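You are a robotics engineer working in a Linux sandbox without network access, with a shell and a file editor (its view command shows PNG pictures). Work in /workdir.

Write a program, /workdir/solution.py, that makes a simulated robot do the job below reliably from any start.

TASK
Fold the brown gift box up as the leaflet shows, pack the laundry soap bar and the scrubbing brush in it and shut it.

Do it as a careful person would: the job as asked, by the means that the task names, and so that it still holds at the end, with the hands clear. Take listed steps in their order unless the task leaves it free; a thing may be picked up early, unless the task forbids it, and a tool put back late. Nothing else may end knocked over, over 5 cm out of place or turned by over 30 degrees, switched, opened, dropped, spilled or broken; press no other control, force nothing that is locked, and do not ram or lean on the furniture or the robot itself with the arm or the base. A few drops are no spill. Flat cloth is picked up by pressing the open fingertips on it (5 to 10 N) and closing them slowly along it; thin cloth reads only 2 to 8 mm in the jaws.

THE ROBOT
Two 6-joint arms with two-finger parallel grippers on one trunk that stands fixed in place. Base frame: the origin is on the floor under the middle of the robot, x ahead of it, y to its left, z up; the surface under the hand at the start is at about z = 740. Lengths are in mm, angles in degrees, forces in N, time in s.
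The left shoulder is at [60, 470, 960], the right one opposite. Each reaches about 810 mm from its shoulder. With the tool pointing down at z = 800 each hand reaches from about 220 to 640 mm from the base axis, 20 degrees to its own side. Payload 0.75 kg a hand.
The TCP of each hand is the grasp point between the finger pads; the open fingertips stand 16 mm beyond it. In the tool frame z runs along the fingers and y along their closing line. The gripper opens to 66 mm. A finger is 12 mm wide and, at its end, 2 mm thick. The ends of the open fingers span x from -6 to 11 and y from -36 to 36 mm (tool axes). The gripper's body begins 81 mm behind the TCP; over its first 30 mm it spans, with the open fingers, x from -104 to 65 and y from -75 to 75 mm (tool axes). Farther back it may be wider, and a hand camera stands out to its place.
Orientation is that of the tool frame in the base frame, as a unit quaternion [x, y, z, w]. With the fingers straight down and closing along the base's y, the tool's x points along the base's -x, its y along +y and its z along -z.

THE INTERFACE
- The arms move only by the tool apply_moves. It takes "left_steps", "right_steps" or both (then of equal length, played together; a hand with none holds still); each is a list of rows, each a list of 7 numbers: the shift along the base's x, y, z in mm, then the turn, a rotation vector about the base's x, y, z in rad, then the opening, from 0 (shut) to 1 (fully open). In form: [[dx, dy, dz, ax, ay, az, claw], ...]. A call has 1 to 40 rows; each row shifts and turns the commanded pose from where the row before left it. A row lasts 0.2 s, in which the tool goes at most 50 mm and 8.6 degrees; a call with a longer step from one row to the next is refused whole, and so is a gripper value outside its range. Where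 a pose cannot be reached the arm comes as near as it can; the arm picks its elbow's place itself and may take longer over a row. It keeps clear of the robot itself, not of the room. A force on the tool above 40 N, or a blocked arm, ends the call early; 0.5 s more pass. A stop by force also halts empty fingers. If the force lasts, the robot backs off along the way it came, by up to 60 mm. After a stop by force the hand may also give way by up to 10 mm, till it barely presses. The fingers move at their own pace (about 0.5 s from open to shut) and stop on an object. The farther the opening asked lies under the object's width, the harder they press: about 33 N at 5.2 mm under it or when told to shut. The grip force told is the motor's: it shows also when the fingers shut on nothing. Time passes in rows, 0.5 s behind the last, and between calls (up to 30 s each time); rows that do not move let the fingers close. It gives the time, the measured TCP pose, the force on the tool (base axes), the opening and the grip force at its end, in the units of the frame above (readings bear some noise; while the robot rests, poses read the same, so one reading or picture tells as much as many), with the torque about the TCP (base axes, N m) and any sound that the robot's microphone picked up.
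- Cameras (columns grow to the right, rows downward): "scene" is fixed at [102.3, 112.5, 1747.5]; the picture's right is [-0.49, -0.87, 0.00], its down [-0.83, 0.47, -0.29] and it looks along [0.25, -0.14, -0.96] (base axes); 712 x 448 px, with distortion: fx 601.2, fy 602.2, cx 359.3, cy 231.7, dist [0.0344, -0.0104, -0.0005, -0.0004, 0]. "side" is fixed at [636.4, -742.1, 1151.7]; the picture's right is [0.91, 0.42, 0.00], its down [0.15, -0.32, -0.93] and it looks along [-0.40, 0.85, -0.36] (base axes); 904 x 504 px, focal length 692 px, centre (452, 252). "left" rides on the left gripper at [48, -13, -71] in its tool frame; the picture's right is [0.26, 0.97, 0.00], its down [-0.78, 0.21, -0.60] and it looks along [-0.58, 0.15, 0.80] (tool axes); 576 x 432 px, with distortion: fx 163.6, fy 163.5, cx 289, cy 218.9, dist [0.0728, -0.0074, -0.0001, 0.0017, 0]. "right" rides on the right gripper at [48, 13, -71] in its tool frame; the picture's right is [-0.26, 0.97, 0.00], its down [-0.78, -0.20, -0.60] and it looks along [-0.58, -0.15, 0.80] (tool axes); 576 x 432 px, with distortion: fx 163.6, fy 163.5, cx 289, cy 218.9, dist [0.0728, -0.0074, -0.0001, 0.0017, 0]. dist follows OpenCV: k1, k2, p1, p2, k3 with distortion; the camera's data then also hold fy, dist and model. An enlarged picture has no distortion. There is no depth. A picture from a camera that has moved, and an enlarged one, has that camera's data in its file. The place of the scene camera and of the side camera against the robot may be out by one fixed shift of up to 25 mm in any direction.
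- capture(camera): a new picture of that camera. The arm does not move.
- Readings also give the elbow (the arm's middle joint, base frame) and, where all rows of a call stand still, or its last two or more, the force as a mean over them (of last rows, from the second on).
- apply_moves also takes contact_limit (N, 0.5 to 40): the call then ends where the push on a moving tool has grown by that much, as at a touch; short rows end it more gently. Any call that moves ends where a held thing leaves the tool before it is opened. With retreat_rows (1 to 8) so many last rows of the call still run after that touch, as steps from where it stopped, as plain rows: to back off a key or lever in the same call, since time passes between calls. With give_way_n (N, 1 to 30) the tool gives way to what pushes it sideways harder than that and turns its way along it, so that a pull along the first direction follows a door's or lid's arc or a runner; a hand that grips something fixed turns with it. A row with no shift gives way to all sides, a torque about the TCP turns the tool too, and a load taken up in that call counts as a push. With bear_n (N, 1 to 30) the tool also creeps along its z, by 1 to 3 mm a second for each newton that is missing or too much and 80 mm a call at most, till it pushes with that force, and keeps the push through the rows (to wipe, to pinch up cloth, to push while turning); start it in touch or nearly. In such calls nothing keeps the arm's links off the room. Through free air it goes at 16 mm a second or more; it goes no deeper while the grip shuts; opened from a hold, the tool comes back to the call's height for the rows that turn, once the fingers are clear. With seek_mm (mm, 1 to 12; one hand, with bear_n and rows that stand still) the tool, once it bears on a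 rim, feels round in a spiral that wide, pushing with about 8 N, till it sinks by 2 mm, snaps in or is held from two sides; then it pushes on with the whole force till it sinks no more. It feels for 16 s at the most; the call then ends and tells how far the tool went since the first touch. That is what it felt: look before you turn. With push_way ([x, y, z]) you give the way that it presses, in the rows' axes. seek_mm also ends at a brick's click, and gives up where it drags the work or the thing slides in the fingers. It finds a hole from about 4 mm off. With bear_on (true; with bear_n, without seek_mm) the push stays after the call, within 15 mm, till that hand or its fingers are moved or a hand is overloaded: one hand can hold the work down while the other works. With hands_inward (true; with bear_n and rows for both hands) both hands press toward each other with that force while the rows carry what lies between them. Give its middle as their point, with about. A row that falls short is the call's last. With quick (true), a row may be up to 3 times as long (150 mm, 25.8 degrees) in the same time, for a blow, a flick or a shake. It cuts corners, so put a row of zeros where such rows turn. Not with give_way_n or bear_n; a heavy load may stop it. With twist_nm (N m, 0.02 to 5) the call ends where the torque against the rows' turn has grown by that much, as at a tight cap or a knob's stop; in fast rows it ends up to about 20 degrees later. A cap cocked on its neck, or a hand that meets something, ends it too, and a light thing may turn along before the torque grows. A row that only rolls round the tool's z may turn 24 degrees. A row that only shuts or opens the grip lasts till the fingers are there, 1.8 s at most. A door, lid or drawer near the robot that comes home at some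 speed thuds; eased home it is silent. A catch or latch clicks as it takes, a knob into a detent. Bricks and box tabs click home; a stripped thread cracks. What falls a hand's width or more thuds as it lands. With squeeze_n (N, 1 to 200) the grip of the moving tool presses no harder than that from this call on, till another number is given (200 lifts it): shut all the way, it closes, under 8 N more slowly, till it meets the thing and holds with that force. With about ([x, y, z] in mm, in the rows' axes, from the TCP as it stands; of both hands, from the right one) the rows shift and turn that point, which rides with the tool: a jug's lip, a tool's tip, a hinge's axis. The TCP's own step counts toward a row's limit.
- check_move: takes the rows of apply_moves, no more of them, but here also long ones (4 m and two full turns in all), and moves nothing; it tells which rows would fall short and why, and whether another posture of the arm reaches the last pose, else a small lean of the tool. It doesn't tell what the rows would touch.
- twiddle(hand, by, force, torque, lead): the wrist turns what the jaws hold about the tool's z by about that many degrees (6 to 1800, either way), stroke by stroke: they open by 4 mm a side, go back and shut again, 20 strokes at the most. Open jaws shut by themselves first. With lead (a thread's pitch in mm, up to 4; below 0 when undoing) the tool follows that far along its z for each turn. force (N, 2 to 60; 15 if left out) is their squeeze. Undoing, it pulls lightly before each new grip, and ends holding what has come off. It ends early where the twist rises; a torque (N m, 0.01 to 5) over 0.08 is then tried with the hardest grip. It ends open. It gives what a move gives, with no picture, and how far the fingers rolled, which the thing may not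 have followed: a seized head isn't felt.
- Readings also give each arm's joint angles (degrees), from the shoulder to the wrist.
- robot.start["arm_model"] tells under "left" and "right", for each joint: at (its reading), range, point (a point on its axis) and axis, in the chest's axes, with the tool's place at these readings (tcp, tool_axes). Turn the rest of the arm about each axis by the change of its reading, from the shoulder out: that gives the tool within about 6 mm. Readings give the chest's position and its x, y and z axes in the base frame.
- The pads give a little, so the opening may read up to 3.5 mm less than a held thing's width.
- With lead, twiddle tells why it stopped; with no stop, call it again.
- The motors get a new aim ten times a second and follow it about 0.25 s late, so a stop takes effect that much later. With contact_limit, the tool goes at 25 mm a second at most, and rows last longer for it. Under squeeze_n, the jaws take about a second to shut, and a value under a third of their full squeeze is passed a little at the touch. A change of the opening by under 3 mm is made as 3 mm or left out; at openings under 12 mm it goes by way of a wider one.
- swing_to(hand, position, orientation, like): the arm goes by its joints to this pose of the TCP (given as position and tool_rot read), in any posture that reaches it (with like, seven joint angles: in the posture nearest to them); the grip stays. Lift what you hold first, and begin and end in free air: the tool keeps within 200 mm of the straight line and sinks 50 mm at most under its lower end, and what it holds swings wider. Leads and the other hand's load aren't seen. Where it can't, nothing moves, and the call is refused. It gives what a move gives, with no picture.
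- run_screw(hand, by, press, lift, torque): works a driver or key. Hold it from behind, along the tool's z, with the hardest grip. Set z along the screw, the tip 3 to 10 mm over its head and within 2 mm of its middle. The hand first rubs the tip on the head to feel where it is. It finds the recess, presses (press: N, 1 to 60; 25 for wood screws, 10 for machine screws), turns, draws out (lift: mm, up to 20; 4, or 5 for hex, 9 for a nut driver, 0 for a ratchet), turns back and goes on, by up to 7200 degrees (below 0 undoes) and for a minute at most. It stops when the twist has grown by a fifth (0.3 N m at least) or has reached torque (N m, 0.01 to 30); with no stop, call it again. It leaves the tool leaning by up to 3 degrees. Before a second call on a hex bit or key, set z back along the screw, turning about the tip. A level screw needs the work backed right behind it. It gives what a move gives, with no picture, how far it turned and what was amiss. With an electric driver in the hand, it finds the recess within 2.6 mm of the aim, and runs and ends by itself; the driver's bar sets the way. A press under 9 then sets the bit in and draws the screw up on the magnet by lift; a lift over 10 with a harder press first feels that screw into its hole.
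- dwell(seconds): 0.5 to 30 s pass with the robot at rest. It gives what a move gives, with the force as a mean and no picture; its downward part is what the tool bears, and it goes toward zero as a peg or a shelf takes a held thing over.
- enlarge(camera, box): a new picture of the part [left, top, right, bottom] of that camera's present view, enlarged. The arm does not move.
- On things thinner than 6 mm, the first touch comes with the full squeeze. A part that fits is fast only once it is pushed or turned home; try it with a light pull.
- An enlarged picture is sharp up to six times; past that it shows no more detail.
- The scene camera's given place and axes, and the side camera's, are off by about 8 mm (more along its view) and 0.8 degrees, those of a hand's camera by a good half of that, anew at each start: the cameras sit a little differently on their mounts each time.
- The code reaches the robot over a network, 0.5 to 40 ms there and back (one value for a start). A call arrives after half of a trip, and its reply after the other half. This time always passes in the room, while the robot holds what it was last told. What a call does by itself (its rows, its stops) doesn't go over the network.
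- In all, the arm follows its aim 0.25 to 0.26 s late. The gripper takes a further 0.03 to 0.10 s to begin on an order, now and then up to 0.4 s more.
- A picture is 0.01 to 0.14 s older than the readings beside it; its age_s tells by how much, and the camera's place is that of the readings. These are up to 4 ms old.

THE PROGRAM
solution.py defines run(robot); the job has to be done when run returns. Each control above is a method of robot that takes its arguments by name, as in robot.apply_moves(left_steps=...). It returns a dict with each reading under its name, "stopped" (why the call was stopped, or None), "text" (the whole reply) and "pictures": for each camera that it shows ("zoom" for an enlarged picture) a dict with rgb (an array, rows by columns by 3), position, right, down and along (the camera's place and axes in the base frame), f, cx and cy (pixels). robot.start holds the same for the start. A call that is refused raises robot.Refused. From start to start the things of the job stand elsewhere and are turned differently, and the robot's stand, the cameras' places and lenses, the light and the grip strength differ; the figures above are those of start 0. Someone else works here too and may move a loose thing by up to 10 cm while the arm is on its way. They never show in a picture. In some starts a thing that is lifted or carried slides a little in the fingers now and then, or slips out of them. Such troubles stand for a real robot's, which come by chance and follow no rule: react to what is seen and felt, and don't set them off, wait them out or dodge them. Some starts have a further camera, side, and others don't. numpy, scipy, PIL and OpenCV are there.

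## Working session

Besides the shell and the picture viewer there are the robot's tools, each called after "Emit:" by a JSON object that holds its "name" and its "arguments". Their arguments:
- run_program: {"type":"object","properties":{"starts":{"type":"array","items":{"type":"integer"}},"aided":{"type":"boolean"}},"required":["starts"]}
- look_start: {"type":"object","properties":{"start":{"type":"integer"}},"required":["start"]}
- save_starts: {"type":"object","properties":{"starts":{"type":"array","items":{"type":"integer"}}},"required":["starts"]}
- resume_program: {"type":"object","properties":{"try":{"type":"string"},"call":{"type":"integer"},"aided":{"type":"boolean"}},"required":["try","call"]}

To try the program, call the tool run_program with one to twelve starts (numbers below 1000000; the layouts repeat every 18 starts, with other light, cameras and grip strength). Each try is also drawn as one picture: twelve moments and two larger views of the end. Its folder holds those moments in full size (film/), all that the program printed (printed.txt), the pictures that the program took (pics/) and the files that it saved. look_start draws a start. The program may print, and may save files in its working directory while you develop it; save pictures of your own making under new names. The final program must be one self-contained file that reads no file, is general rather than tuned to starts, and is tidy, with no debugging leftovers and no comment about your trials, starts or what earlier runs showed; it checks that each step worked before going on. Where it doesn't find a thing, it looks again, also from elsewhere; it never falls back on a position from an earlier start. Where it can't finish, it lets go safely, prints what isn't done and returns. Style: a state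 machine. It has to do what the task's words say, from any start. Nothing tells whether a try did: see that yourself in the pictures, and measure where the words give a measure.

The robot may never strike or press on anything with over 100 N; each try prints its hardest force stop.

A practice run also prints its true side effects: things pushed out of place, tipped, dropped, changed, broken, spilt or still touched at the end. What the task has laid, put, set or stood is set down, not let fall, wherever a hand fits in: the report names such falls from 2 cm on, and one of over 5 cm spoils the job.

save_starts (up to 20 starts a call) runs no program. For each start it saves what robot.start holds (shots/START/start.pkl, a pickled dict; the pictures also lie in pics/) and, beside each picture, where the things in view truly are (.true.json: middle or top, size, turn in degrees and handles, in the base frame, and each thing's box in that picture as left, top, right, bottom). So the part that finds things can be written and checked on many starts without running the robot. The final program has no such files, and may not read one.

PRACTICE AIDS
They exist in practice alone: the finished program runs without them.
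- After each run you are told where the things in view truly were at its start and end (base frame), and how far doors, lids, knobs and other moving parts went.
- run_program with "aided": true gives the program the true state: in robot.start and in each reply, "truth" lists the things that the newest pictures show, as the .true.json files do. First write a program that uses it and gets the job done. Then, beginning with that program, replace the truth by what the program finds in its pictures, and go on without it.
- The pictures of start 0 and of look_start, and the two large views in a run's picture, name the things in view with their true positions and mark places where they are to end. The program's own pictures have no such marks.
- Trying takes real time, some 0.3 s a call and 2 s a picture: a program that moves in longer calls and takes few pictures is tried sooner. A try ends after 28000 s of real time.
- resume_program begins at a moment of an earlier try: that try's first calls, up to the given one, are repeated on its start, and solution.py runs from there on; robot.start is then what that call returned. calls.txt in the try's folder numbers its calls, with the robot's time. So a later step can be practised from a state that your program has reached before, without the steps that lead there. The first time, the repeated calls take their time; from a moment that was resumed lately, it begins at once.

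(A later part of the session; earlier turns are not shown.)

```bash
cd /workdir; cat src/m4_vision.py
```

```text
# ---------------------------------------------------------------- seeing the box

class View:
    """One picture. Cardboard stands out by its `tone`, the log of red over blue, whatever the light."""

    def __init__(self, source, picture, reading=None):
        self.source, self.reading = source, reading
        axes = np.stack([picture[key] for key in ("right", "down", "along")], 1)
        self.camera = self.given = Frame(Rotation.from_matrix(axes).as_matrix(), np.array(picture["position"], float))
        self.focal = np.array([picture["f"], picture.get("fy", picture["f"])])
        self.centre = np.array([picture["cx"], picture["cy"]])
        self.lens = np.array(picture.get("dist", np.zeros(5)), float)
        log = np.log(cv2.GaussianBlur(np.float32(picture["rgb"]), (0, 0), 0.7) + 8)
        lit = log.max(-1) > np.percentile(log[..., 0], 85) - 1.5
        self.maps = np.dstack([log[..., 0] - log[..., 2], log.mean(-1), cv2.erode(np.float32(lit), np.ones((3, 3)))])

    def gain(self, square):
        return 1 + square * (self.lens[0] + square * (self.lens[1] + square * self.lens[4]))

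    def project(self, points):
        """The pixels of points in the base frame; far outside the picture for what the lens cannot show."""
        local = (points - self.camera.origin) @ self.camera.rot
        x, y = (local[..., i] / np.maximum(local[..., 2], 1e-3) for i in (0, 1))
        square = np.minimum(x * x + y * y, 5.0)
        gain, (p1, p2) = self.gain(square), self.lens[2:4]
        bent = np.stack([x * gain + 2 * p1 * x * y + p2 * (square + 2 * x * x),
                         y * gain + 2 * p2 * x * y + p1 * (square + 2 * y * y)], -1)
        return np.where(square[..., None] < 5, self.centre + self.focal * bent, -9999.0)

    def sample(self, pixels):
        """Tone, lightness and whether they can be trusted, at an array of pixels."""
        flat = np.float32(pixels).reshape(-1, 2)
        padded = np.pad(flat, ((0, -len(flat) % 512 or 512), (0, 0))).reshape(-1, 512, 2)
        found = cv2.remap(self.maps, padded, None, cv2.INTER_LINEAR, borderMode=cv2.BORDER_CONSTANT)
        return found.reshape(-1, 3)[:len(flat)].reshape(*pixels.shape[:-1], 3)

    def mask(self, balls, radii, blocks):
        """Leaves out of the picture these spheres and these cuboids, each given as a frame and two corners."""
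        height, width = self.maps.shape[:2]
        bent = (np.dstack(np.meshgrid(np.arange(1.5, width, 4), np.arange(1.5, height, 4))) - self.centre) / self.focal
        straight = bent
        for _ in range(6):
            straight = bent / self.gain(np.minimum((straight * straight).sum(-1, keepdims=True), 5))
        rays = unit(np.dstack([straight, np.ones(straight.shape[:2])])) @ self.camera.rot.T
        balls = balls - self.camera.origin
        reach = np.linalg.norm(balls, axis=1)
        apart = reach > radii + 8
        hidden = (rays @ balls[apart].T > np.sqrt(reach[apart] ** 2 - radii[apart] ** 2)).any(-1)
        for frame, low, high in blocks:
            eye, way = frame.inverse()(self.camera.origin), rays @ frame.rot + 1e-9
            near, far = np.sort([(low - eye) / way, (high - eye) / way], 0)
            hidden |= np.maximum(near.max(-1), 0) < far.min(-1)
        self.maps[..., 2] *= cv2.resize(np.float32(~hidden), (width, height))


class Outline:
    """The panels as convex slabs, and their outlines cut into short straight pieces, on the flat blank."""
    PIECE = 17.0

    def __init__(self):
        self.names = list(PANELS)
        self.planes = np.tile([0.0, 0.0, 1.0, BOARD], (len(PANELS), 10, 1))
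        self.planes[:, -1] = 0, 0, -1, 0
        pieces = []
        for number, panel in enumerate(PANELS.values()):
            corners = np.pad(panel.outline, ((0, 0), (0, 1)))
            for edge, (a, b) in enumerate(zip(corners, np.roll(corners, 1, 0))):
                out = unit(np.cross(b - a, Z))
                out *= np.sign(out @ (a - corners.mean(0)))
                self.planes[number, edge] = *out, out @ a
                count = int(np.ceil(np.linalg.norm(b - a) / self.PIECE))
                pieces += [(number, a + (b - a) * (i + 0.5) / count, (b - a) / count, out) for i in range(count)]
        self.panel, self.middle, self.span, self.out = map(np.array, zip(*pieces))
        tabs = (self.middle[:, 1] < -195) & (abs(abs(self.middle[:, 0]) - 52) < 16)
        self.middle[tabs] -= Y * 2.4
        self.carries = np.array([[crease in lineage(name) for crease in CREASES] for name in PANELS])

    def posed(self, box, angles):
        """The rotations and origins of all panels in the base frame."""
        frames = panel_frames(angles)
        return (box.rot @ np.array([frames[name].rot for name in self.names]),
                box(np.array([frames[name].origin for name in self.names])))

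    def first_hit(self, rots, origins, eye, points):
        """How far beyond each point the ray from the eye first meets a panel, and which one."""
        normals = self.planes[..., :3] @ np.swapaxes(rots, 1, 2)
        gaps = self.planes[..., 3] - (normals * (eye - origins)[:, None]).sum(-1)
        rates = (unit(points - eye) @ normals.reshape(-1, 3).T).reshape(-1, *gaps.shape) + 1e-12
        enter = np.where(rates < 0, gaps / rates, 0).max(-1)
        leave = np.where(rates > 0, gaps / rates, np.inf).min(-1)
        hits = np.where(enter < leave, enter, np.inf)
        return hits.min(-1) - np.linalg.norm(points - eye, axis=-1), hits.argmin(-1)

    def contours(self, view, rots, origins, among=None):
        """The pieces of outline that the camera sees against the table or against cardboard well behind them."""
        chosen = np.arange(len(self.panel)) if among is None else np.flatnonzero(among[self.panel])
        panel, eye = self.panel[chosen], view.camera.origin
        middle, span, out = ((rots[panel] @ part[chosen, :, None])[..., 0] for part in (self.middle, self.span, self.out))
        up, middle = rots[panel, :, 2], middle + origins[panel]
        sight = eye - middle - up * BOARD / 2
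        above, before = (sight * up).sum(-1, keepdims=True), (sight * out).sum(-1, keepdims=True)
        on_top = (above > 0) != (before > 0)
        middle = middle + up * BOARD * on_top
        across = unit(out * abs(above) + up * abs(before) * (2 * on_top - 1))
        stride = view.project(middle + across) - view.project(middle)
        seen = np.flatnonzero(view.sample(view.project(middle + across))[:, 1] > 0)
        behind, backing = self.first_hit(rots, origins, eye, middle[seen] + across[seen] * 2.5)
        inside, _ = self.first_hit(rots, origins, eye, middle[seen] - across[seen] * 0.7)
        flush = (abs(((middle[seen] - origins[backing]) * rots[backing, :, 2]).sum(-1)) < 7) & (behind < np.inf)
        kept = (behind > 7) & (inside > -9) & ~flush
        seen = seen[kept]
        return Contours(panel[seen], middle[seen], span[seen], across[seen], stride[seen], np.isinf(behind[kept]))


@dataclass
class Contours:
    """Pieces of the box's contours in one view. `across` points away from the cardboard; `stride` is a mm of it in pixels."""
    panel: np.ndarray
    middle: np.ndarray
    span: np.ndarray
    across: np.ndarray
    stride: np.ndarray
    bare: np.ndarray

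    @property
    def scale(self):
        return np.linalg.norm(self.stride, axis=-1)

    def evidence(self, view, reach):
        """How much it looks like such a contour, from 0 to 1, at each pixel up to `reach` from where it should be."""
        points = view.project(self.middle[:, None] + self.span[:, None] * np.linspace(-0.4, 0.4, 5)[:, None])
        steps = np.arange(-reach - 2, reach + 3)[:, None] * unit(self.stride)[:, None, None]
        found = view.sample(points[:, :, None] + steps)
        profile, trusted = found.mean(1), found[..., 2].mean(1) > 0.7
        drop = (profile[:, :-4] + profile[:, 1:-3] - profile[:, 3:-1] - profile[:, 4:]) / 2
        strength = np.where(self.bare[:, None], np.maximum(drop[..., 0], 0) / 0.15, abs(drop[..., 1]) / 0.2)
        return strength ** 2 / (1 + strength ** 2), trusted[:, :-4] & trusted[:, 4:], strength

    def offsets(self, view, spread):
        """How far out each piece is seen, in mm, and how sure that is. `spread` is the doubt beforehand, in pixels."""
        reach = int(min(40, 2.5 * spread.max(initial=0) + 2))
        likeness, trusted, strength = self.evidence(view, reach)
        peaks = (strength[:, 1:-1] >= strength[:, :-2]) & (strength[:, 1:-1] > strength[:, 2:]) & trusted[:, 1:-1]
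        steps = np.arange(1 - reach, reach)
        scores = np.where(peaks, likeness[:, 1:-1] ** 2 * np.exp(-0.5 * (steps / spread[:, None]) ** 2), 0)
        best, rows = scores.argmax(1), np.arange(len(scores))
        low, top, high = (strength[rows, best + i] for i in range(3))
        shift = steps[best] + 0.5 * (high - low) / np.maximum(2 * top - low - high, 1e-6)
        return shift / self.scale, scores.max(1) / (scores.sum(1) + 0.06)

    def support(self, view, slack):
        """For each piece, from -1 to 1, whether the picture shows it within `slack` mm; 0 where it cannot tell."""
        likeness, trusted, _ = self.evidence(view, 4)
        near = np.exp(-0.5 * (np.arange(-4, 5) / (1.0 + slack * self.scale[:, None])) ** 4)
        length = np.linalg.norm(view.project(self.middle + self.span) - view.project(self.middle), axis=-1)
        weight = trusted[:, 4] * np.minimum(length / 12, 1) * np.where(self.bare, 1, 0.7)
        return weight * np.clip(3 * ((likeness * trusted * near).max(1) - 0.42), -1, 1), weight


OUTLINE = Outline()


class Ground:
    """A view laid onto the table top: how much warmer and how much lighter than the table each cell looks."""
    CELL = 4.0
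    CORNER = np.array([40.0, -660.0])
    SHAPE = (220, 330)

    def __init__(self, view):
        self.eye = view.camera.origin
        self.cells = self.CORNER + self.CELL * np.moveaxis(np.indices(self.SHAPE), 0, -1)
        tone, light, trust = np.moveaxis(view.sample(view.project(np.dstack([self.cells, np.full(self.SHAPE, TABLE_Z)]))), -1, 0)
        self.known = (trust > 0.9) & (np.linalg.norm(self.cells - self.eye[:2], axis=-1) < 4 * (self.eye[2] - TABLE_Z))
        middle = self.known & (abs(self.cells - (450, 0)) < (230, 450)).all(-1)
        self.known &= middle.sum() > 500
        grey = np.percentile(tone[middle], 18) if self.known.any() else 0.0
        self.warmth = tone - grey
        self.lightness = light - (np.median(light[middle & (abs(self.warmth) < 0.08)]) if self.known.any() else 0.0)

    def rising(self, values, low, high):
        """-1 up to `low`, 1 from `high` on, 0 where the cell was not seen."""
        return np.float32(np.interp(values, (low, high), (-1, 1)) * self.known)

    def cover(self, solids, shape, corner):
        """Which cells of a map with that corner are hidden by convex solids, given by their corners."""
        covered = np.zeros(shape, np.uint8)
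        for corners in solids:
            scale = (self.eye[2] - TABLE_Z) / np.maximum(self.eye[2] - corners[:, 2:], 100)
            shadow = (self.eye[:2] + (corners[:, :2] - self.eye[:2]) * scale - corner) / self.CELL
            cv2.fillConvexPoly(covered, cv2.convexHull(np.int32(shadow[:, ::-1] * 8)), 1, cv2.LINE_8, 3)
        return covered

    def leave_out(self, solids, margin=8):
        grown = np.ones((2 * int(margin / self.CELL) + 1,) * 2)
        self.known &= cv2.dilate(self.cover(solids, self.SHAPE, self.CORNER), grown) == 0

    def match(self, likeness, place, solids, rim):
        """How well solids that stand at `place` would fit at each cell instead."""
        extent = abs(np.vstack(solids) - (*place[:2], TABLE_Z)).max(0)
        half = int(min(130, (extent[:2].max() + extent[2] + 2.5 * rim) / self.CELL))
        shape = self.cover(solids, (2 * half + 1, 2 * half + 1), place[:2] - half * self.CELL)
        template = shape - cv2.GaussianBlur(np.float32(shape), (0, 0), rim / self.CELL)
        return cv2.matchTemplate(np.pad(likeness, half), template, cv2.TM_CCORR) / (abs(template).sum() + 1e-6)


def best_place(grounds, likenesses, solids, near, reach, yaws, rim):
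    """The place on the table, within reach of `near`, where solids fit best, and how well they fit there."""
    allowed = np.linalg.norm(grounds[0].cells - near[:2], axis=-1) < reach
    best = (-np.inf, None)
    for yaw in yaws:
        frame = on_table([*near[:2], yaw])
        fit = sum(ground.match(likeness, near, [frame(corners) for corners in solids], rim)
                  for ground, likeness in zip(grounds, likenesses))
        cell = np.unravel_index(np.where(allowed, fit, -np.inf).argmax(), fit.shape)
        if fit[cell] > best[0]:
            best = (fit[cell], np.array([*grounds[0].cells[cell], yaw]))
    return best


def slabs(angles):
    """The corners of each panel, in the box frame."""
    return [frame(np.pad(PANELS[name].outline, ((0, 0), (0, 1)), constant_values=BOARD))
            for name, frame in panel_frames(angles).items()]


def block(name):
    """The corners of a loose thing, from the middle of its foot."""
    return np.array(list(itertools.product((-0.5, 0.5), (-0.5, 0.5), (0, 1)))) * SIZES[name]


def find_table(grounds):
    """The table's edge next to the robot, beyond which there is most grey and least floor, and its two ends."""
    grey = np.clip(sum(ground.rising(-ground.warmth, -0.17, -0.07) for ground in grounds), -1, 1) - 0.03
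    cells = grounds[0].cells
    near, marks, best = np.linalg.norm(cells, axis=-1) < 610, np.arange(-1200, 1201, 4), (-np.inf, None)
    for yaw in np.arange(-60, 61, 1.5):
        way = turn(Z, yaw)[:2, 0]
        gains = np.cumsum(np.histogram(cells[near] @ way, marks, weights=grey[near])[0][::-1])[::-1]
        if gains.max() > best[0]:
            best = (gains.max(), on_table([*(way * marks[gains.argmax()]), yaw]))
    local = (cells - best[1].origin[:2]) @ best[1].rot[:2, :2]
    sums = np.cumsum(np.histogram(local[..., 1], marks, weights=grey * (abs(local[..., 0] - 90) < 78))[0])
    return best[1], (marks[sums.argmin() + 1], marks[sums.argmax() + 1])


def find_leaflet(grounds, edge, near):
    """The foot of the leaflet, a light board that leans back, and how well it fits."""
    likenesses = [ground.rising(cv2.morphologyEx(ground.lightness, cv2.MORPH_CLOSE, np.ones((7, 7))), 0.12, 0.32)
                  for ground in grounds]
    place = np.array([*(near[:2] + edge.rot[:2, 0] * 300), edge.flat()[2]])
    for reach, turns in ((260, range(-30, 31, 6)), (50, range(-6, 7, 2))):
        fit, place = best_place(grounds, likenesses, [LEAFLET], place, reach, place[2] + np.array(turns), 25)
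    return fit, on_table(place)


def find_thing(name, grounds, near, reach):
    """Where the blue and white soap bar or the wooden brush lies, and how well it fits."""
    if name == "brush":
        likenesses = [ground.rising(np.maximum(ground.warmth, -ground.lightness - 0.4), 0.25, 0.5) for ground in grounds]
    else:
        likenesses = [ground.rising(np.minimum(np.maximum(-ground.warmth, ground.lightness - abs(ground.warmth)),
                                               cv2.dilate(-ground.warmth * ground.known, np.ones((11, 11)))), 0.15, 0.4)
                      for ground in grounds]
    seen_only = [np.where(ground.known, likeness, np.float32(-1)) for ground, likeness in zip(grounds, likenesses)]
    fit, place = best_place(grounds, seen_only, [block(name)], near, reach, range(0, 180, 12), 9)
    place = best_place(grounds, likenesses, [block(name)], place, 30, place[2] + np.arange(-12, 13, 3), 9)[1]
    return fit, on_table(place)


def twist(before, after):
    """The small motion from one frame to another, as the shift of the base's origin and the turn."""
    spin = to_rotvec(after.rot @ before.rot.T)
    return np.append(after.origin - before.origin - np.cross(spin, before.origin), spin)


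FINGER_OUTLINE = np.array([(15.6, 17.5, -20), (8.75, 0.3, 16.4), (-1.25, 0, 15.6), (-17.7, 4.5, -30)])

# Narrow panels show too little of themselves. Their creases are sought together with the next, among these settings.
CHAINS = {"wall top": ([], []), "back wall": ([], []),
          "inner wall": (ROLL[1:], [(part * bend, bend - part * bend) for bend in range(0, 181, 5) for part in (0.1, 0.3, 0.5)]),
          "lid": (LID[:2], [(back, lid) for back in range(0, 91, 6) for lid in np.arange(-5, 48 if back < 90 else 96, 2.5)])}


class Sight:
    """A Kalman filter over the box's place, its creases, and how the arms and the cameras truly stand."""
    PART = {"box": slice(0, 3), "angles": slice(3, 17), "left": slice(17, 35), "right": slice(35, 53), "scene": slice(53, 59)}
    DRIFT = np.concatenate([[0.3, 0.3, 0.1], np.full(14, 0.5), Calibration.DRIFT, Calibration.DRIFT, [0.3] * 3, [0.01] * 3])

    def __init__(self):
        self.state = np.zeros(len(self.DRIFT))
        self.cov = np.diag(np.concatenate([self.DRIFT[:17], Calibration.SPREAD, Calibration.SPREAD, [14] * 3, [0.6] * 3]) ** 2)

    @property
    def box(self):
        return on_table(self.state[:3])

    @property
    def angles(self):
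        return dict(zip(CREASES, self.state[self.PART["angles"]].tolist()))

    def calibration(self, hand):
        return Calibration(hand, self.state[self.PART[hand]])

    def assume(self, index, values, spreads):
        """Forgets what was known of a part of the state, and takes these values for it."""
        index = np.atleast_1d(np.arange(len(self.state))[index])
        self.state[index], self.cov[index], self.cov[:, index] = values, 0, 0
        self.cov[index, index] = np.square(spreads)

    def loosen(self, slid):
        self.cov[:3, :3] += np.diag([slid, slid, slid / 2.5]) ** 2

    def assume_angle(self, name, angle, spread):
        self.assume(3 + CREASES.index(name), angle, spread)

    def camera(self, view, change=0.0):
        values = self.state[self.PART[view.source]] + change
        if view.source not in HANDS:
            return nudged(view.given, values)
        calibration = Calibration(view.source, values)
        return calibration.camera(calibration.true_pose(view.reading))

    def camera_twists(self, view):
        steps = np.eye(len(self.state[self.PART[view.source]])) * 0.05
        return np.array([twist(self.camera(view), self.camera(view, step)) for step in steps]).T / 0.05

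    def box_twists(self, rots, origins):
        """How a unit of each of the box's coordinates, and a degree of each crease, move what they carry."""
        points, axes = (np.array(part)[..., None] for part in zip(*map(crease_axis, CREASES)))
        points = np.vstack([self.box.origin, (rots[1:] @ points)[..., 0] + origins[1:]])
        axes = np.radians(np.vstack([Z, (rots[1:] @ axes)[..., 0]]))
        return np.vstack([np.eye(6)[:2], np.hstack([np.cross(points, axes), axes])]).T

    def refine(self, views, among=None, rounds=7):
        """Takes in what the views show of the contours of the panels, looking ever closer round where they should be."""
        start, prior = self.state.copy(), self.cov + np.diag(self.DRIFT ** 2)
        firmness, cov = np.linalg.inv(prior), 0.0
        twists = [self.camera_twists(view) for view in views]
        for width in 0.55 ** np.arange(rounds):
            posed_panels, found = OUTLINE.posed(self.box, self.angles), []
            box_twists = self.box_twists(*posed_panels)
            for view, camera_twists in zip(views, twists):
                view.camera = self.camera(view)
                contours = OUTLINE.contours(view, *posed_panels, among)
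                wrenches = np.hstack([contours.across, np.cross(contours.middle, contours.across)])
                rows = np.zeros((len(wrenches), len(start)))
                rows[:, :17] = wrenches @ box_twists
                rows[:, 3:17] *= OUTLINE.carries[contours.panel]
                rows[:, self.PART[view.source]] = -wrenches @ camera_twists
                doubt = np.sqrt((rows @ (prior * width ** 2 + cov) * rows).sum(1))
                offsets, sure = contours.offsets(view, doubt * contours.scale + 1.2)
                noise = (0.6 / contours.scale) ** 2 + np.where(contours.bare, 0.6, 1.5) ** 2 + (doubt / 4) ** 2
                found.append((rows, offsets, sure, noise))
            rows, offsets, sure, noise = map(np.concatenate, zip(*found))
            weights = sure / noise
            for _ in range(5):
                cov = np.linalg.inv(firmness + rows.T @ (rows * weights[:, None]))
                change = cov @ (rows.T @ (weights * offsets) - firmness @ (self.state - start))
                weights = sure / (noise + (offsets - rows @ change) ** 2)
            self.state = self.state + change
        self.cov = cov
        for view in views:
            view.camera = self.camera(view)

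    def support(self, views, angles, among=None, slack=1.0):
        """For each panel, how much speaks for its contours on balance, and how much of them is in view."""
        posed_panels, sums = OUTLINE.posed(self.box, angles), np.zeros((2, len(PANELS)))
        for view in views:
            contours = OUTLINE.contours(view, *posed_panels, among)
            sums += [np.bincount(contours.panel, part, len(PANELS)) for part in contours.support(view, slack)]
        return sums

    def see_fingers(self, view):
        """Finds how a hand's camera sits on its mount from the dark outlines of the open fingers."""
        corners = np.array([(FINGER_OUTLINE + Y * view.reading.width / 2) * (1, finger, 1) for finger in (1, -1)])
        points = corners[:, :-1, None] + np.diff(corners, axis=1)[:, :, None] * np.linspace(0.2, 0.8, 6)[:, None]
        values, firmness = np.zeros(6), np.diag(Calibration.SPREAD[Calibration.MOUNT] ** -2)

        def pixels(mount):
            view.camera = Calibration(view.source, np.append(np.zeros(12), mount)).mount
            return view.project(points)

        for reach in (22, 9, 7, 5, 5):
            at = pixels(values)
            out = unit(at[:, :, -1] - at[:, :, 0])[:, :, None, ::-1] * (1, -1)
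            out = out * np.sign(((at - at[:, ::2].mean((1, 2))[:, None, None]) * out).sum(-1).mean(-1))[..., None, None]
            steps = np.arange(-reach, reach, 0.5)
            light = view.sample(at[..., None, :] + steps[:, None] * out[..., None, :])[..., 1]
            rise = light[..., 4:] - light[..., :-4]
            near = abs(steps - steps[rise.argmax(-1) + 2][..., None] - 0.5) < 3
            slope = np.maximum(np.gradient(np.exp(light), axis=-1), 0) * near + 1e-9
            offsets, sure = (slope @ steps / slope.sum(-1)).ravel(), rise.max(-1) > 0.5
            sure[:, 1] &= reach < 8
            rows = np.array([((pixels(values + step) - at) * out).sum(-1).ravel() for step in np.eye(6) * 0.1]).T / 0.1
            change = np.zeros(6)
            for misfit in (20, reach / 3, reach / 6, reach / 6):
                weights = 2 * sure.ravel() / (1 + ((offsets - rows @ change) / misfit) ** 2)
                cov = np.linalg.inv(firmness + rows.T @ (rows * weights[:, None]))
                change = cov @ (rows.T @ (weights * offsets) - firmness @ values)
            values = values + change
        mount = slice(self.PART[view.source].stop - 6, self.PART[view.source].stop)
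        self.assume(mount, values, 0)
        self.cov[mount, mount] = 1.5 * cov
        view.camera = self.camera(view)

    def search_box(self, views, near, reach, turn_by):
        """Looks for the box all over a part of the table."""
        grounds = [Ground(view) for view in views]
        likenesses = [ground.rising(ground.warmth, 0.2, 0.45) for ground in grounds]
        yaws = near[2] + np.arange(-turn_by, turn_by + 1, 5)
        self.assume(self.PART["box"], best_place(grounds, likenesses, slabs(self.angles), near, reach, yaws, 14)[1], (8, 8, 2.5))

    def agreement(self, views, among=None):
        """From -1 to 1, how well the views show the box as it is taken to be."""
        support, weight = self.support(views, self.angles, among).sum(1)
        return support / (weight + 4)

    def try_refine(self, views, among=None, doubt=0.0, least=0.35):
        """Refines, but goes back to what was known before if the views do not agree with the outcome.

        What has been learnt of an arm holds less well in a new posture; `doubt` says by how many mm.
        """
        before = self.state.copy(), self.cov.copy()
        for hand in {view.source for view in views} & set(HANDS):
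            index = self.PART[hand].start + np.arange(3, 9)
            self.cov[index, index] += (doubt * np.array([0.13, 0.13, 0.13, 1, 1, 1])) ** 2
        self.refine(views, among)
        if self.agreement(views, among) > least:
            return True
        self.state, self.cov = before
        for view in views:
            view.camera = self.camera(view)
        return False

    def scan(self, views, among, names, choices, margin):
        """Takes that one of these settings of some creases which the views show best, by a margin over the present one."""
        angles = self.angles
        choices = np.vstack([[angles[name] for name in names], choices])
        scores = np.array([self.support(views, {**angles, **dict(zip(names, choice))}, among, 1.5)[0].sum() for choice in choices])
        best = np.argmax(scores - margin * np.minimum(abs(choices - choices[0]).sum(1) / 15, 1))
        if best:
            for name, angle in zip(names, choices[best]):
                self.assume_angle(name, angle, 3.0)

    def track(self, views, doubtful):
        """Finds the box in new views, and the angles of the creases named and of any others that do not fit."""
        def carried(creases):
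            return OUTLINE.carries[:, np.isin(CREASES, list(creases))].any(1)

        place = self.state[:3].copy()
        self.loosen(5.0)
        for reach, turn_by in ((40, 15), (170, 45), (500, 180), (None, None)):
            if self.try_refine(views, ~carried(doubtful), doubt=1.5):
                break
            if reach is None:
                self.assume(self.PART["box"], place, (5, 5, 2.5))
                raise Trouble("the box is not to be seen")
            self.search_box(views, place, reach, turn_by)
        for name in CREASES:
            names, choices = CHAINS.get(name, ([name], np.arange(-48 if name in EARS else 0, 121, 3)[:, None]))
            among = carried(names) & ~carried(other for other in doubtful if name in lineage(other)[1:])
            support, weight = self.support(views, self.angles, among, 1.5).sum(1)
            if names and (set(names) & set(doubtful) or support < 0.2 * weight - 1):
                self.scan(views, among, names, choices, 1.5 if name in doubtful else 5.0)
        if not self.try_refine(views):
            raise Trouble("the box does not look as it should")
```

```bash
cd /workdir; cp -r src src_bak_070e2; cat dev/g13.py; cat src/m7_job.py; cat src/m8_states.py
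```

```text
# replays the surveys in which the lid is doubtful
from gl import *
for run in sys.argv[1:]:
    out=[]
    for k,sh in enumerate(shots(run)):
        if sh['tag']!='survey' or 'lid' not in sh['doubtful']: continue
        S=Sight(); S.state,S.cov=[a.copy() for a in sh['before']]; V=views_of({**sh,'views':sh['views'][-3:]},S); t=time.time()
        try: S.track(V,sh['doubtful'])
        except Trouble as e: out.append(str(e))
        T=sh['truth']; A=S.angles; O=dict(zip(CREASES,sh['after'][3:17]))
        out.append(f"k{k} true {T['back wall']['now']:.0f}/{T['lid']['now']:.0f}/{T['lid flap']['now']:.0f} old {O['back wall']:.0f}/{O['lid']:.0f}/{O['lid flap']:.0f} new {A['back wall']:.0f}/{A['lid']:.0f}/{A['lid flap']:.0f} {time.time()-t:.0f}s;")
    print(run,*out,flush=True)


# ---------------------------------------------------------------- what is still to be folded

def across_from(side):
    return grid(-PANELS[side].out[0] * np.array([20, 45, 70]), (-100, -50, 0, 50, 100))


def ears_of(side):
    return [ear for ear in EARS if PANELS[ear].parent == side]


def short_of(angles, name, goal, kind):
    """Whether a crease needs a step of this kind. The goal is eased once the step has been repeated."""
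    return angles[name] < goal - 2.5 * max(0, angles.get((kind, name), 0) - 1)


def side_steps(angles):
    steps = []
    for name in SIDES:
        if angles[name] < 5:
            steps.append(Nick(name, angles, (-40, 0, 40)))
        elif short_of(angles, name, 86, Fold) and max(angles[ear] for ear in ears_of(name)) < 30:
            steps.append(Fold(name, angles, (-50, 0, 50), across_from(name)))
    return steps


def ear_steps(angles):
    steps = []
    for side in SIDES:
        ears = [TuckEar(ear, angles) for ear in ears_of(side) if short_of(angles, ear, 80, TuckEar)]
        steps += ears or [StandSide(side, angles, across_from(side))] * short_of(angles, side, 83, StandSide)
    return steps


def front_steps(angles):
    if angles["front wall"] > 82 and sum(angles[name] for name in ROLL) > 258:
        return [] if angles["tabs"] else [PressTabs(angles)]
    if angles["front wall"] > 30:
        leaning = [side for side in SIDES if short_of(angles, side, 83, StandSide)]
        return [StandSide(side, angles, across_from(side)) for side in leaning] or [RollOver(angles)]
    if edge_of("inner wall", angles)[2] > 6:
        return [RaiseFront(angles)]
    return [Nick("inner wall", angles, (-15, 0, 15))]


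def lid_edge_steps(angles):
    steps, angles = [], {**angles, "back wall": 0.0, "lid": 0.0}
    for name in (*WINGS, "lid flap"):
        out = PANELS[name].out
        offsets = np.array([210.0, 222.0, 235.0]) * out[0] if name in WINGS else (-40, 0, 40)
        if angles[name] < 5:
            steps.append(Nick(name, angles, offsets))
        elif name in WINGS and short_of(angles, name, 88, Fold):
            spots = grid(-out[0] * np.array([0, 25, 50, 72]), (185, 215, 245))
            steps.append(Fold(name, angles, offsets, spots, top=175.0, press=22.0))
        elif short_of(angles, name, 42, Fold):
            steps.append(Fold(name, angles, offsets, grid((-60, -30, 0, 30, 60), (192, 207, 222)), top=104.0, press=0.0))
    return steps


def back_steps(angles):
    slope = angles["back wall"] + angles["lid"]
    return [RaiseBack(angles)] if short_of({**angles, "back wall": slope}, "back wall", 17, RaiseBack) else []


def pack_steps(angles):
    return [Pack(name, angles) for name in SIZES if not angles[name]]


def lid_steps(angles):
    if angles["back wall"] + angles["lid"] > 170:
        return []
    return [RaiseBack(angles, [wing]) for wing in WINGS if angles.get(f"{wing} splayed")] or back_steps(angles) or [ShutLid(angles)]


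STAGES = [side_steps, ear_steps, front_steps, lid_edge_steps, back_steps, pack_steps, lid_steps]


def steps_ahead(stage, angles):
    """The steps that will be needed in this stage and the next ones, each with its weight in choosing a place."""
    ahead, stages = [], STAGES[STAGES.index(stage):]
    for weight, wanted in zip((1.0, 0.3, 0.3) if stage is back_steps else (1.0, 0.3), stages):
        while steps := wanted(angles):
            ahead += [(step, weight) for step in steps]
            for step in steps:
                angles = {**angles, **step.result}
    return ahead


def lookout(hand, target, distance):
    """A pose in which the hand's camera has a point on the table well in view, from the side of its own shoulder."""
    heading = (target - SHOULDER[hand]) * (1, 1, 0)
    lean = np.degrees(np.arcsin(np.clip((np.linalg.norm(heading) - 215) / (distance + WRIST_TO_TCP), 0.1, 0.72)))
    ahead = unit(heading) * sind(lean) - Z * cosd(lean)
    tcp = target - ahead * distance
    tcp -= unit(heading) * max(0, np.linalg.norm((tcp - ahead * WRIST_TO_TCP - SHOULDER[hand])[:2]) - 500)
    return Pose(tcp, tool_axes(ahead, np.cross(Z, heading)), 0.0)


def alike(one, other, shift, degrees):
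    """Whether two places of a loose thing differ by less than this. Its ends are not told apart."""
    return np.linalg.norm(one.origin - other.origin) < shift and abs(one.rot[:, 0] @ other.rot[:, 0]) > cosd(degrees)


class Job:
    def __init__(self, robot):
        self.rig, self.sight = Rig(robot), Sight()
        self.world = self.scene = self.load = None
        self.doubtful, self.failed_looks = [], 0
        self.done = {"tabs": 0, **dict.fromkeys(SIZES, 0)}

    def view(self, source, picture=None, hidden=()):
        """A picture with the robot left out of it, and so are what it carries and the loose things named."""
        rig = self.rig
        view = View(source, picture or rig.picture(source), rig.reading(source) if source in HANDS else None)
        view.camera = self.sight.camera(view)
        balls = [arm_balls(hand, *vars(rig.pose(hand)).values()) for hand in HANDS]
        things = {name: self.world.things[name] for name in hidden}
        if self.load:
            things[self.load.name] = self.load.frame(rig)
        blocks = [(frame, block(name).min(0) - 6, block(name).max(0) + 6) for name, frame in things.items()]
        view.mask(np.vstack(balls), np.tile(ARM_RADII, 2), [(Frame(np.eye(3), np.zeros(3)), *map(np.array, PLATFORM)), *blocks])
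        return view

    def close_up(self):
        """An enlarged view of the box from the scene camera."""
        size = np.array(self.scene.maps.shape[1::-1])
        pixels = self.scene.project(self.world.box(np.vstack(slabs(self.world.angles))))
        half = max(np.ptp(pixels, axis=0) / size * 0.5 + 0.07)
        if half > 0.42:
            return self.view("scene")
        middle = np.clip((pixels.min(0) + pixels.max(0)) / 2, half * size, (1 - half) * size)
        return self.view("scene", self.rig.enlarged("scene", [*(middle - half * size), *(middle + half * size)]))

    def adopt(self):
        """Takes over what the sight has made of the last views."""
        for name in ROLL if self.done["tabs"] else ():
            self.sight.assume_angle(name, 90.0, 0.5)
        self.world = replace(self.world, box=self.sight.box, angles={**self.sight.angles, **self.done})
        for hand in HANDS:
            self.rig.recalibrate(self.sight.calibration(hand))

    def grounds(self, views):
        """The views laid onto the table, less the box and, where they are known, the leaflet and the floor."""
        world, grounds = self.world, [Ground(view) for view in views]
        for ground in grounds:
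            ground.leave_out([world.box(corners) for corners in slabs(world.angles)])
            if world.edge:
                ground.leave_out([world.leaflet(LEAFLET)], 16)
                ground.known &= (ground.cells - world.edge.origin[:2]) @ world.edge.rot[:2, 0] > 0
        return grounds

    def see_room(self, views):
        """Finds the table's edge and the leaflet."""
        world, near = self.world, self.world.box.flat()
        world.edge = None
        grounds = self.grounds(views)
        world.edge, world.ends = find_table(grounds)
        world.leaflet = find_leaflet(grounds, world.edge, near)[1]

    def unpacked(self):
        return [name for name in SIZES if not self.done[name]]

    def missing(self):
        return [name for name in self.unpacked() if name not in self.world.things]

    def see_things(self, views, names):
        """Looks for these loose things."""
        grounds, things = self.grounds(views) if names else [], self.world.things
        for ground in grounds:
            ground.known &= ground.cells[..., 0] > PLATFORM[1][0] + 15
        for name in sorted(self.unpacked(), key=lambda name: name in names):
            fit, frame = find_thing(name, grounds, self.world.box.flat(), 700) if name in names else (0, None)
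            if fit > 0.36:
                things[name] = frame
            for ground in grounds if name in things else ():
                ground.leave_out([things[name](block(name))], 4)

    def first_look(self):
        views = [self.view(source, self.rig.robot.start["pictures"][source]) for source in ("scene", *HANDS)]
        for view in views[1:]:
            self.sight.see_fingers(view)
        self.sight.search_box(views, np.array([400.0, 0.0, 0.0]), 450, 180)
        self.sight.refine(views, rounds=9)
        self.scene, self.world = views[0], World(self.sight.box, None, None, {}, self.sight.angles)
        self.adopt()
        self.see_room(views)
        self.see_things(views, SIZES)

    def look_round(self, target, distance):
        """Draws both hands back to where their cameras see a point. After a failure they look from elsewhere."""
        aside = 70 * turn(Z, 130 * self.failed_looks)[:, 0] * bool(self.failed_looks)
        travel(self.rig, self.world, {hand: lookout(hand, target + aside, distance + 50 * (self.failed_looks % 2)) for hand in HANDS})
        return [*map(self.view, HANDS)]

    def survey(self, wide=False):
        """Looks at the box with the hands' cameras and the scene camera, and returns the views."""
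        world, doubtful, wide = self.world, self.doubtful, wide or self.failed_looks > 0
        corners = [corners for name, corners in zip(PANELS, slabs(world.angles)) if name in doubtful or not doubtful]
        views = self.look_round(world.box(np.vstack(corners).mean(0) * (0.7, 0.7, 0)), 420 if wide else 300)
        views.insert(0, self.view("scene") if wide else self.close_up())
        self.failed_looks += 1
        self.sight.track(views, doubtful)
        self.doubtful, self.failed_looks = [], 0
        self.adopt()
        self.see_things(views, self.missing())
        return views

    def look_for_missing(self):
        """Looks over one part of the table after another until no loose thing is missing."""
        for target in ((420, -280), (420, 280), (600, -100), (300, 0)):
            if self.missing():
                self.see_things([*self.look_round(np.array([*target, TABLE_Z]), 400), self.view("scene")], self.missing())

    def glance(self, hand, slid=1.0):
        """Makes sure from close by that the box is where it was, and learns how the hand stands to it."""
        sight, views = self.sight, [self.view(hand, hidden=self.world.things)]
        sight.loosen(slid)
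        if not any(sight.try_refine(views, doubt=doubt) for doubt in (2.5, 6.5)):
            if not sight.try_refine([self.close_up(), self.view(OTHER[hand])], least=0.5):
                raise Trouble("the box is not where it was")
            any(sight.try_refine(views, doubt=doubt, least=least) for doubt, least in ((14, 0.5), (2.5, 0.2)))
        self.adopt()
        return self.world.box

    def expect(self, angles, doubt=6.0):
        for name, angle in angles.items():
            if name in CREASES:
                self.sight.assume_angle(name, angle, doubt)
            else:
                self.done[name] = angle
        self.adopt()

    def expect_box(self, place, doubt):
        self.sight.assume(Sight.PART["box"], place, (doubt / 2, doubt / 2, doubt / 5))

    def spot(self, name, hand):
        """Looks at a loose thing from above it, and makes sure that it is still where it was."""
        things, grounds = self.world.things, self.grounds([self.view(hand)])
        before = things.pop(name)
        grounds[0].leave_out([frame(block(other)) for other, frame in things.items()], 4)
        fit, frame = find_thing(name, grounds, before.flat(), 130)
        if fit < 0.3:
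            raise Trouble(f"the {name} is no longer there")
        things[name] = frame if frame.rot[:, 0] @ before.rot[:, 0] > 0 else frame @ Frame(turn(Z, 180), np.zeros(3))
        if not alike(frame, before, 20, 15):
            raise Trouble(f"the {name} has been moved")

    def parked(self, hand):
        return Pose(*arm_forward(hand, PARKED[hand])[:2], 0.0)

    def carry_out(self, step, plan):
        goals = step.approach(plan, self.world)
        travel(self.rig, self.world, {OTHER[plan.hand]: self.parked(OTHER[plan.hand]), **goals})
        self.rig.settle(*goals, within=3, tries=1)
        step.look(self, plan)
        self.doubtful = [name for name in step.result if name in CREASES]
        self.world.failed += tuple(goals.items())
        step.perform(self, plan)
        self.expect({**step.result, (type(step), step.name): self.done.get((type(step), step.name), 0) + 1})
        self.survey()
        if step.worked(self.world.angles):
            self.world.failed = ()

    def withdraw(self):
        """Takes the load off the hands, and draws them back and up from whatever they touch. One that pins the box goes last."""
        rig = self.rig
        if self.load and self.load.is_held(rig):
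            self.load.put_back(self)
        self.load = None
        for hand in sorted(HANDS, key=lambda hand: -rig.effort(hand)[2]):
            here = rig.pose(hand)
            if here.tcp[2] < TABLE_Z + 170:
                loose = here.opened(min(JAW, here.width + 14))
                back = loose.shifted(Z * 12 - here.rot[:, 2] * 30)
                rig.go(hand, loose, squeeze_n=200)
                rig.go(hand, back, back.shifted(Z * 70), step=15)

    def move_box(self, goal):
        for _ in range(3):
            if move := plan_move(self.world, goal):
                self.carry_out(*move)
            off = self.world.box.flat() - goal
            if not move or np.hypot(*off[:2]) < 14 and abs(wrap(off[2])) < 5:
                return

    def clear_away(self, within):
        """Takes away one of the loose things that lie this near to the work. False if there is none that can be."""
        near = [name for name, frame in self.world.things.items() if from_work(frame.origin) < within]
        for name in sorted(near, key=lambda name: not within_grasp(name, self.world)):
            if not within_grasp(name, self.world) and (move := plan_fetch(name, self.world)):
                self.carry_out(*move)
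            if move := plan_park(name, self.world):
                self.carry_out(*move)
                return True
        return False

    def make_way(self, stage, steps):
        """Moves the box to where one of the steps can be done, or else a loose thing that is in the way."""
        later = steps_ahead(stage, self.world.angles)
        place = choose_place(self.world, steps, later, EASY)
        if place is None and stage is not pack_steps and self.clear_away(360):
            return
        if place is None and (place := choose_place(self.world, steps, later, BEARABLE - 0.2)) is None:
            raise Trouble("no place on the table suits the next step")
        self.move_box(place)

    def advance(self, stage):
        """Does one step of a stage, or something that makes one possible. True once the stage is complete."""
        steps = stage(self.world.angles)
        plans = [(plan, step) for step in steps if (plan := best_plan(step, self.world)) and plan.cost < BEARABLE]
        loose = [step.name for step in steps if isinstance(step, Pack)]
        if plans:
            plan, step = min(plans, key=lambda pair: pair[0].cost)
            self.carry_out(step, plan)
        elif loose and self.missing():
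            raise Trouble(f"the {self.missing()[0]} is not to be seen")
        elif loose and not any(within_grasp(name, self.world) for name in loose):
            if not (move := plan_fetch(loose[0], self.world)):
                del self.world.things[loose[0]]
                raise Trouble(f"the {loose[0]} is out of reach")
            self.carry_out(*move)
        elif steps:
            self.make_way(stage, steps)
        return not steps


# ---------------------------------------------------------------- the state machine

class State(enum.Enum):
    LOOK = "find the box, the soap bar and the brush"
    CLEAR = "make room for the work"
    SIDES = "raise the sides"
    EARS = "turn the ears in"
    FRONT = "roll the front wall over the ears and lock its tabs"
    LID_EDGES = "fold the lid's wings and flap"
    BACK = "raise the back wall"
    PACK = "pack the soap bar and the brush"
    SHUT = "shut the lid"
    CHECK = "see that the lid stays shut"
    DONE = "end"
    RECOVER = "draw the hands back and look again"
    GIVE_UP = "let go and tell what is not done"


AGENDA = list(State)[:list(State).index(State.DONE) + 1]
STAGE_OF = dict(zip(AGENDA[2:], STAGES))


class Machine:
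    """Goes through the agenda. Each turn does one step and looks at its outcome; a trouble leads by way of RECOVER."""
    MOST_TURNS = 30
    MOST_TROUBLES = 10

    def __init__(self, job):
        self.job, self.state, self.task = job, State.LOOK, State.LOOK
        self.turns, self.troubles = collections.Counter(), collections.Counter()
        self.last_trouble = None

    def onward(self):
        return AGENDA[AGENDA.index(self.state) + 1]

    def look(self):
        if not self.job.world:
            self.job.first_look()
        views = self.job.survey(wide=True)
        self.job.see_room(views)
        self.job.see_things(views, SIZES)
        self.job.look_for_missing()
        return self.onward()

    def clear(self):
        return self.state if self.troubles[self.state] < 4 and self.job.clear_away(250) else self.onward()

    def work(self):
        return self.onward() if self.job.advance(STAGE_OF[self.state]) else self.state

    def check(self):
        self.job.rig.wait(5)
        self.job.survey()
        return State.SHUT if lid_steps(self.job.world.angles) else self.onward()

    def recover(self):
        self.job.withdraw()
        self.job.survey()
        self.job.look_for_missing()
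        return self.task

    def turn(self):
        """Handles the present state, and returns the next."""
        handlers = {State.LOOK: self.look, State.CLEAR: self.clear, State.CHECK: self.check, State.RECOVER: self.recover}
        if self.state is not State.RECOVER:
            self.task = self.state
        self.turns[self.task] += 1
        if self.turns[self.task] > self.MOST_TURNS or self.troubles[self.task] > self.MOST_TROUBLES:
            return State.GIVE_UP
        try:
            return handlers.get(self.state, self.work)()
        except (Trouble, ValueError, LookupError) as trouble:
            self.note_trouble(trouble)
            return State.RECOVER if self.job.world else State.LOOK

    def note_trouble(self, trouble):
        self.troubles[self.task] += 1
        self.last_trouble = trouble

    def give_up(self):
        try:
            self.job.withdraw()
        except Trouble as trouble:
            print(f"The hands could not be drawn back: {trouble}")
        left = "; ".join(state.value for state in AGENDA[AGENDA.index(self.task):-1])
        print(f"Not done: {left}. Last trouble: {self.last_trouble or 'the steps had no effect'}")

    def run(self):
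        while self.state not in (State.DONE, State.GIVE_UP):
            self.state = self.turn()
        if self.state is State.GIVE_UP:
            self.give_up()
        else:
            print("The box is folded, packed and shut.")


def run(robot):
    Machine(Job(robot)).run()
```

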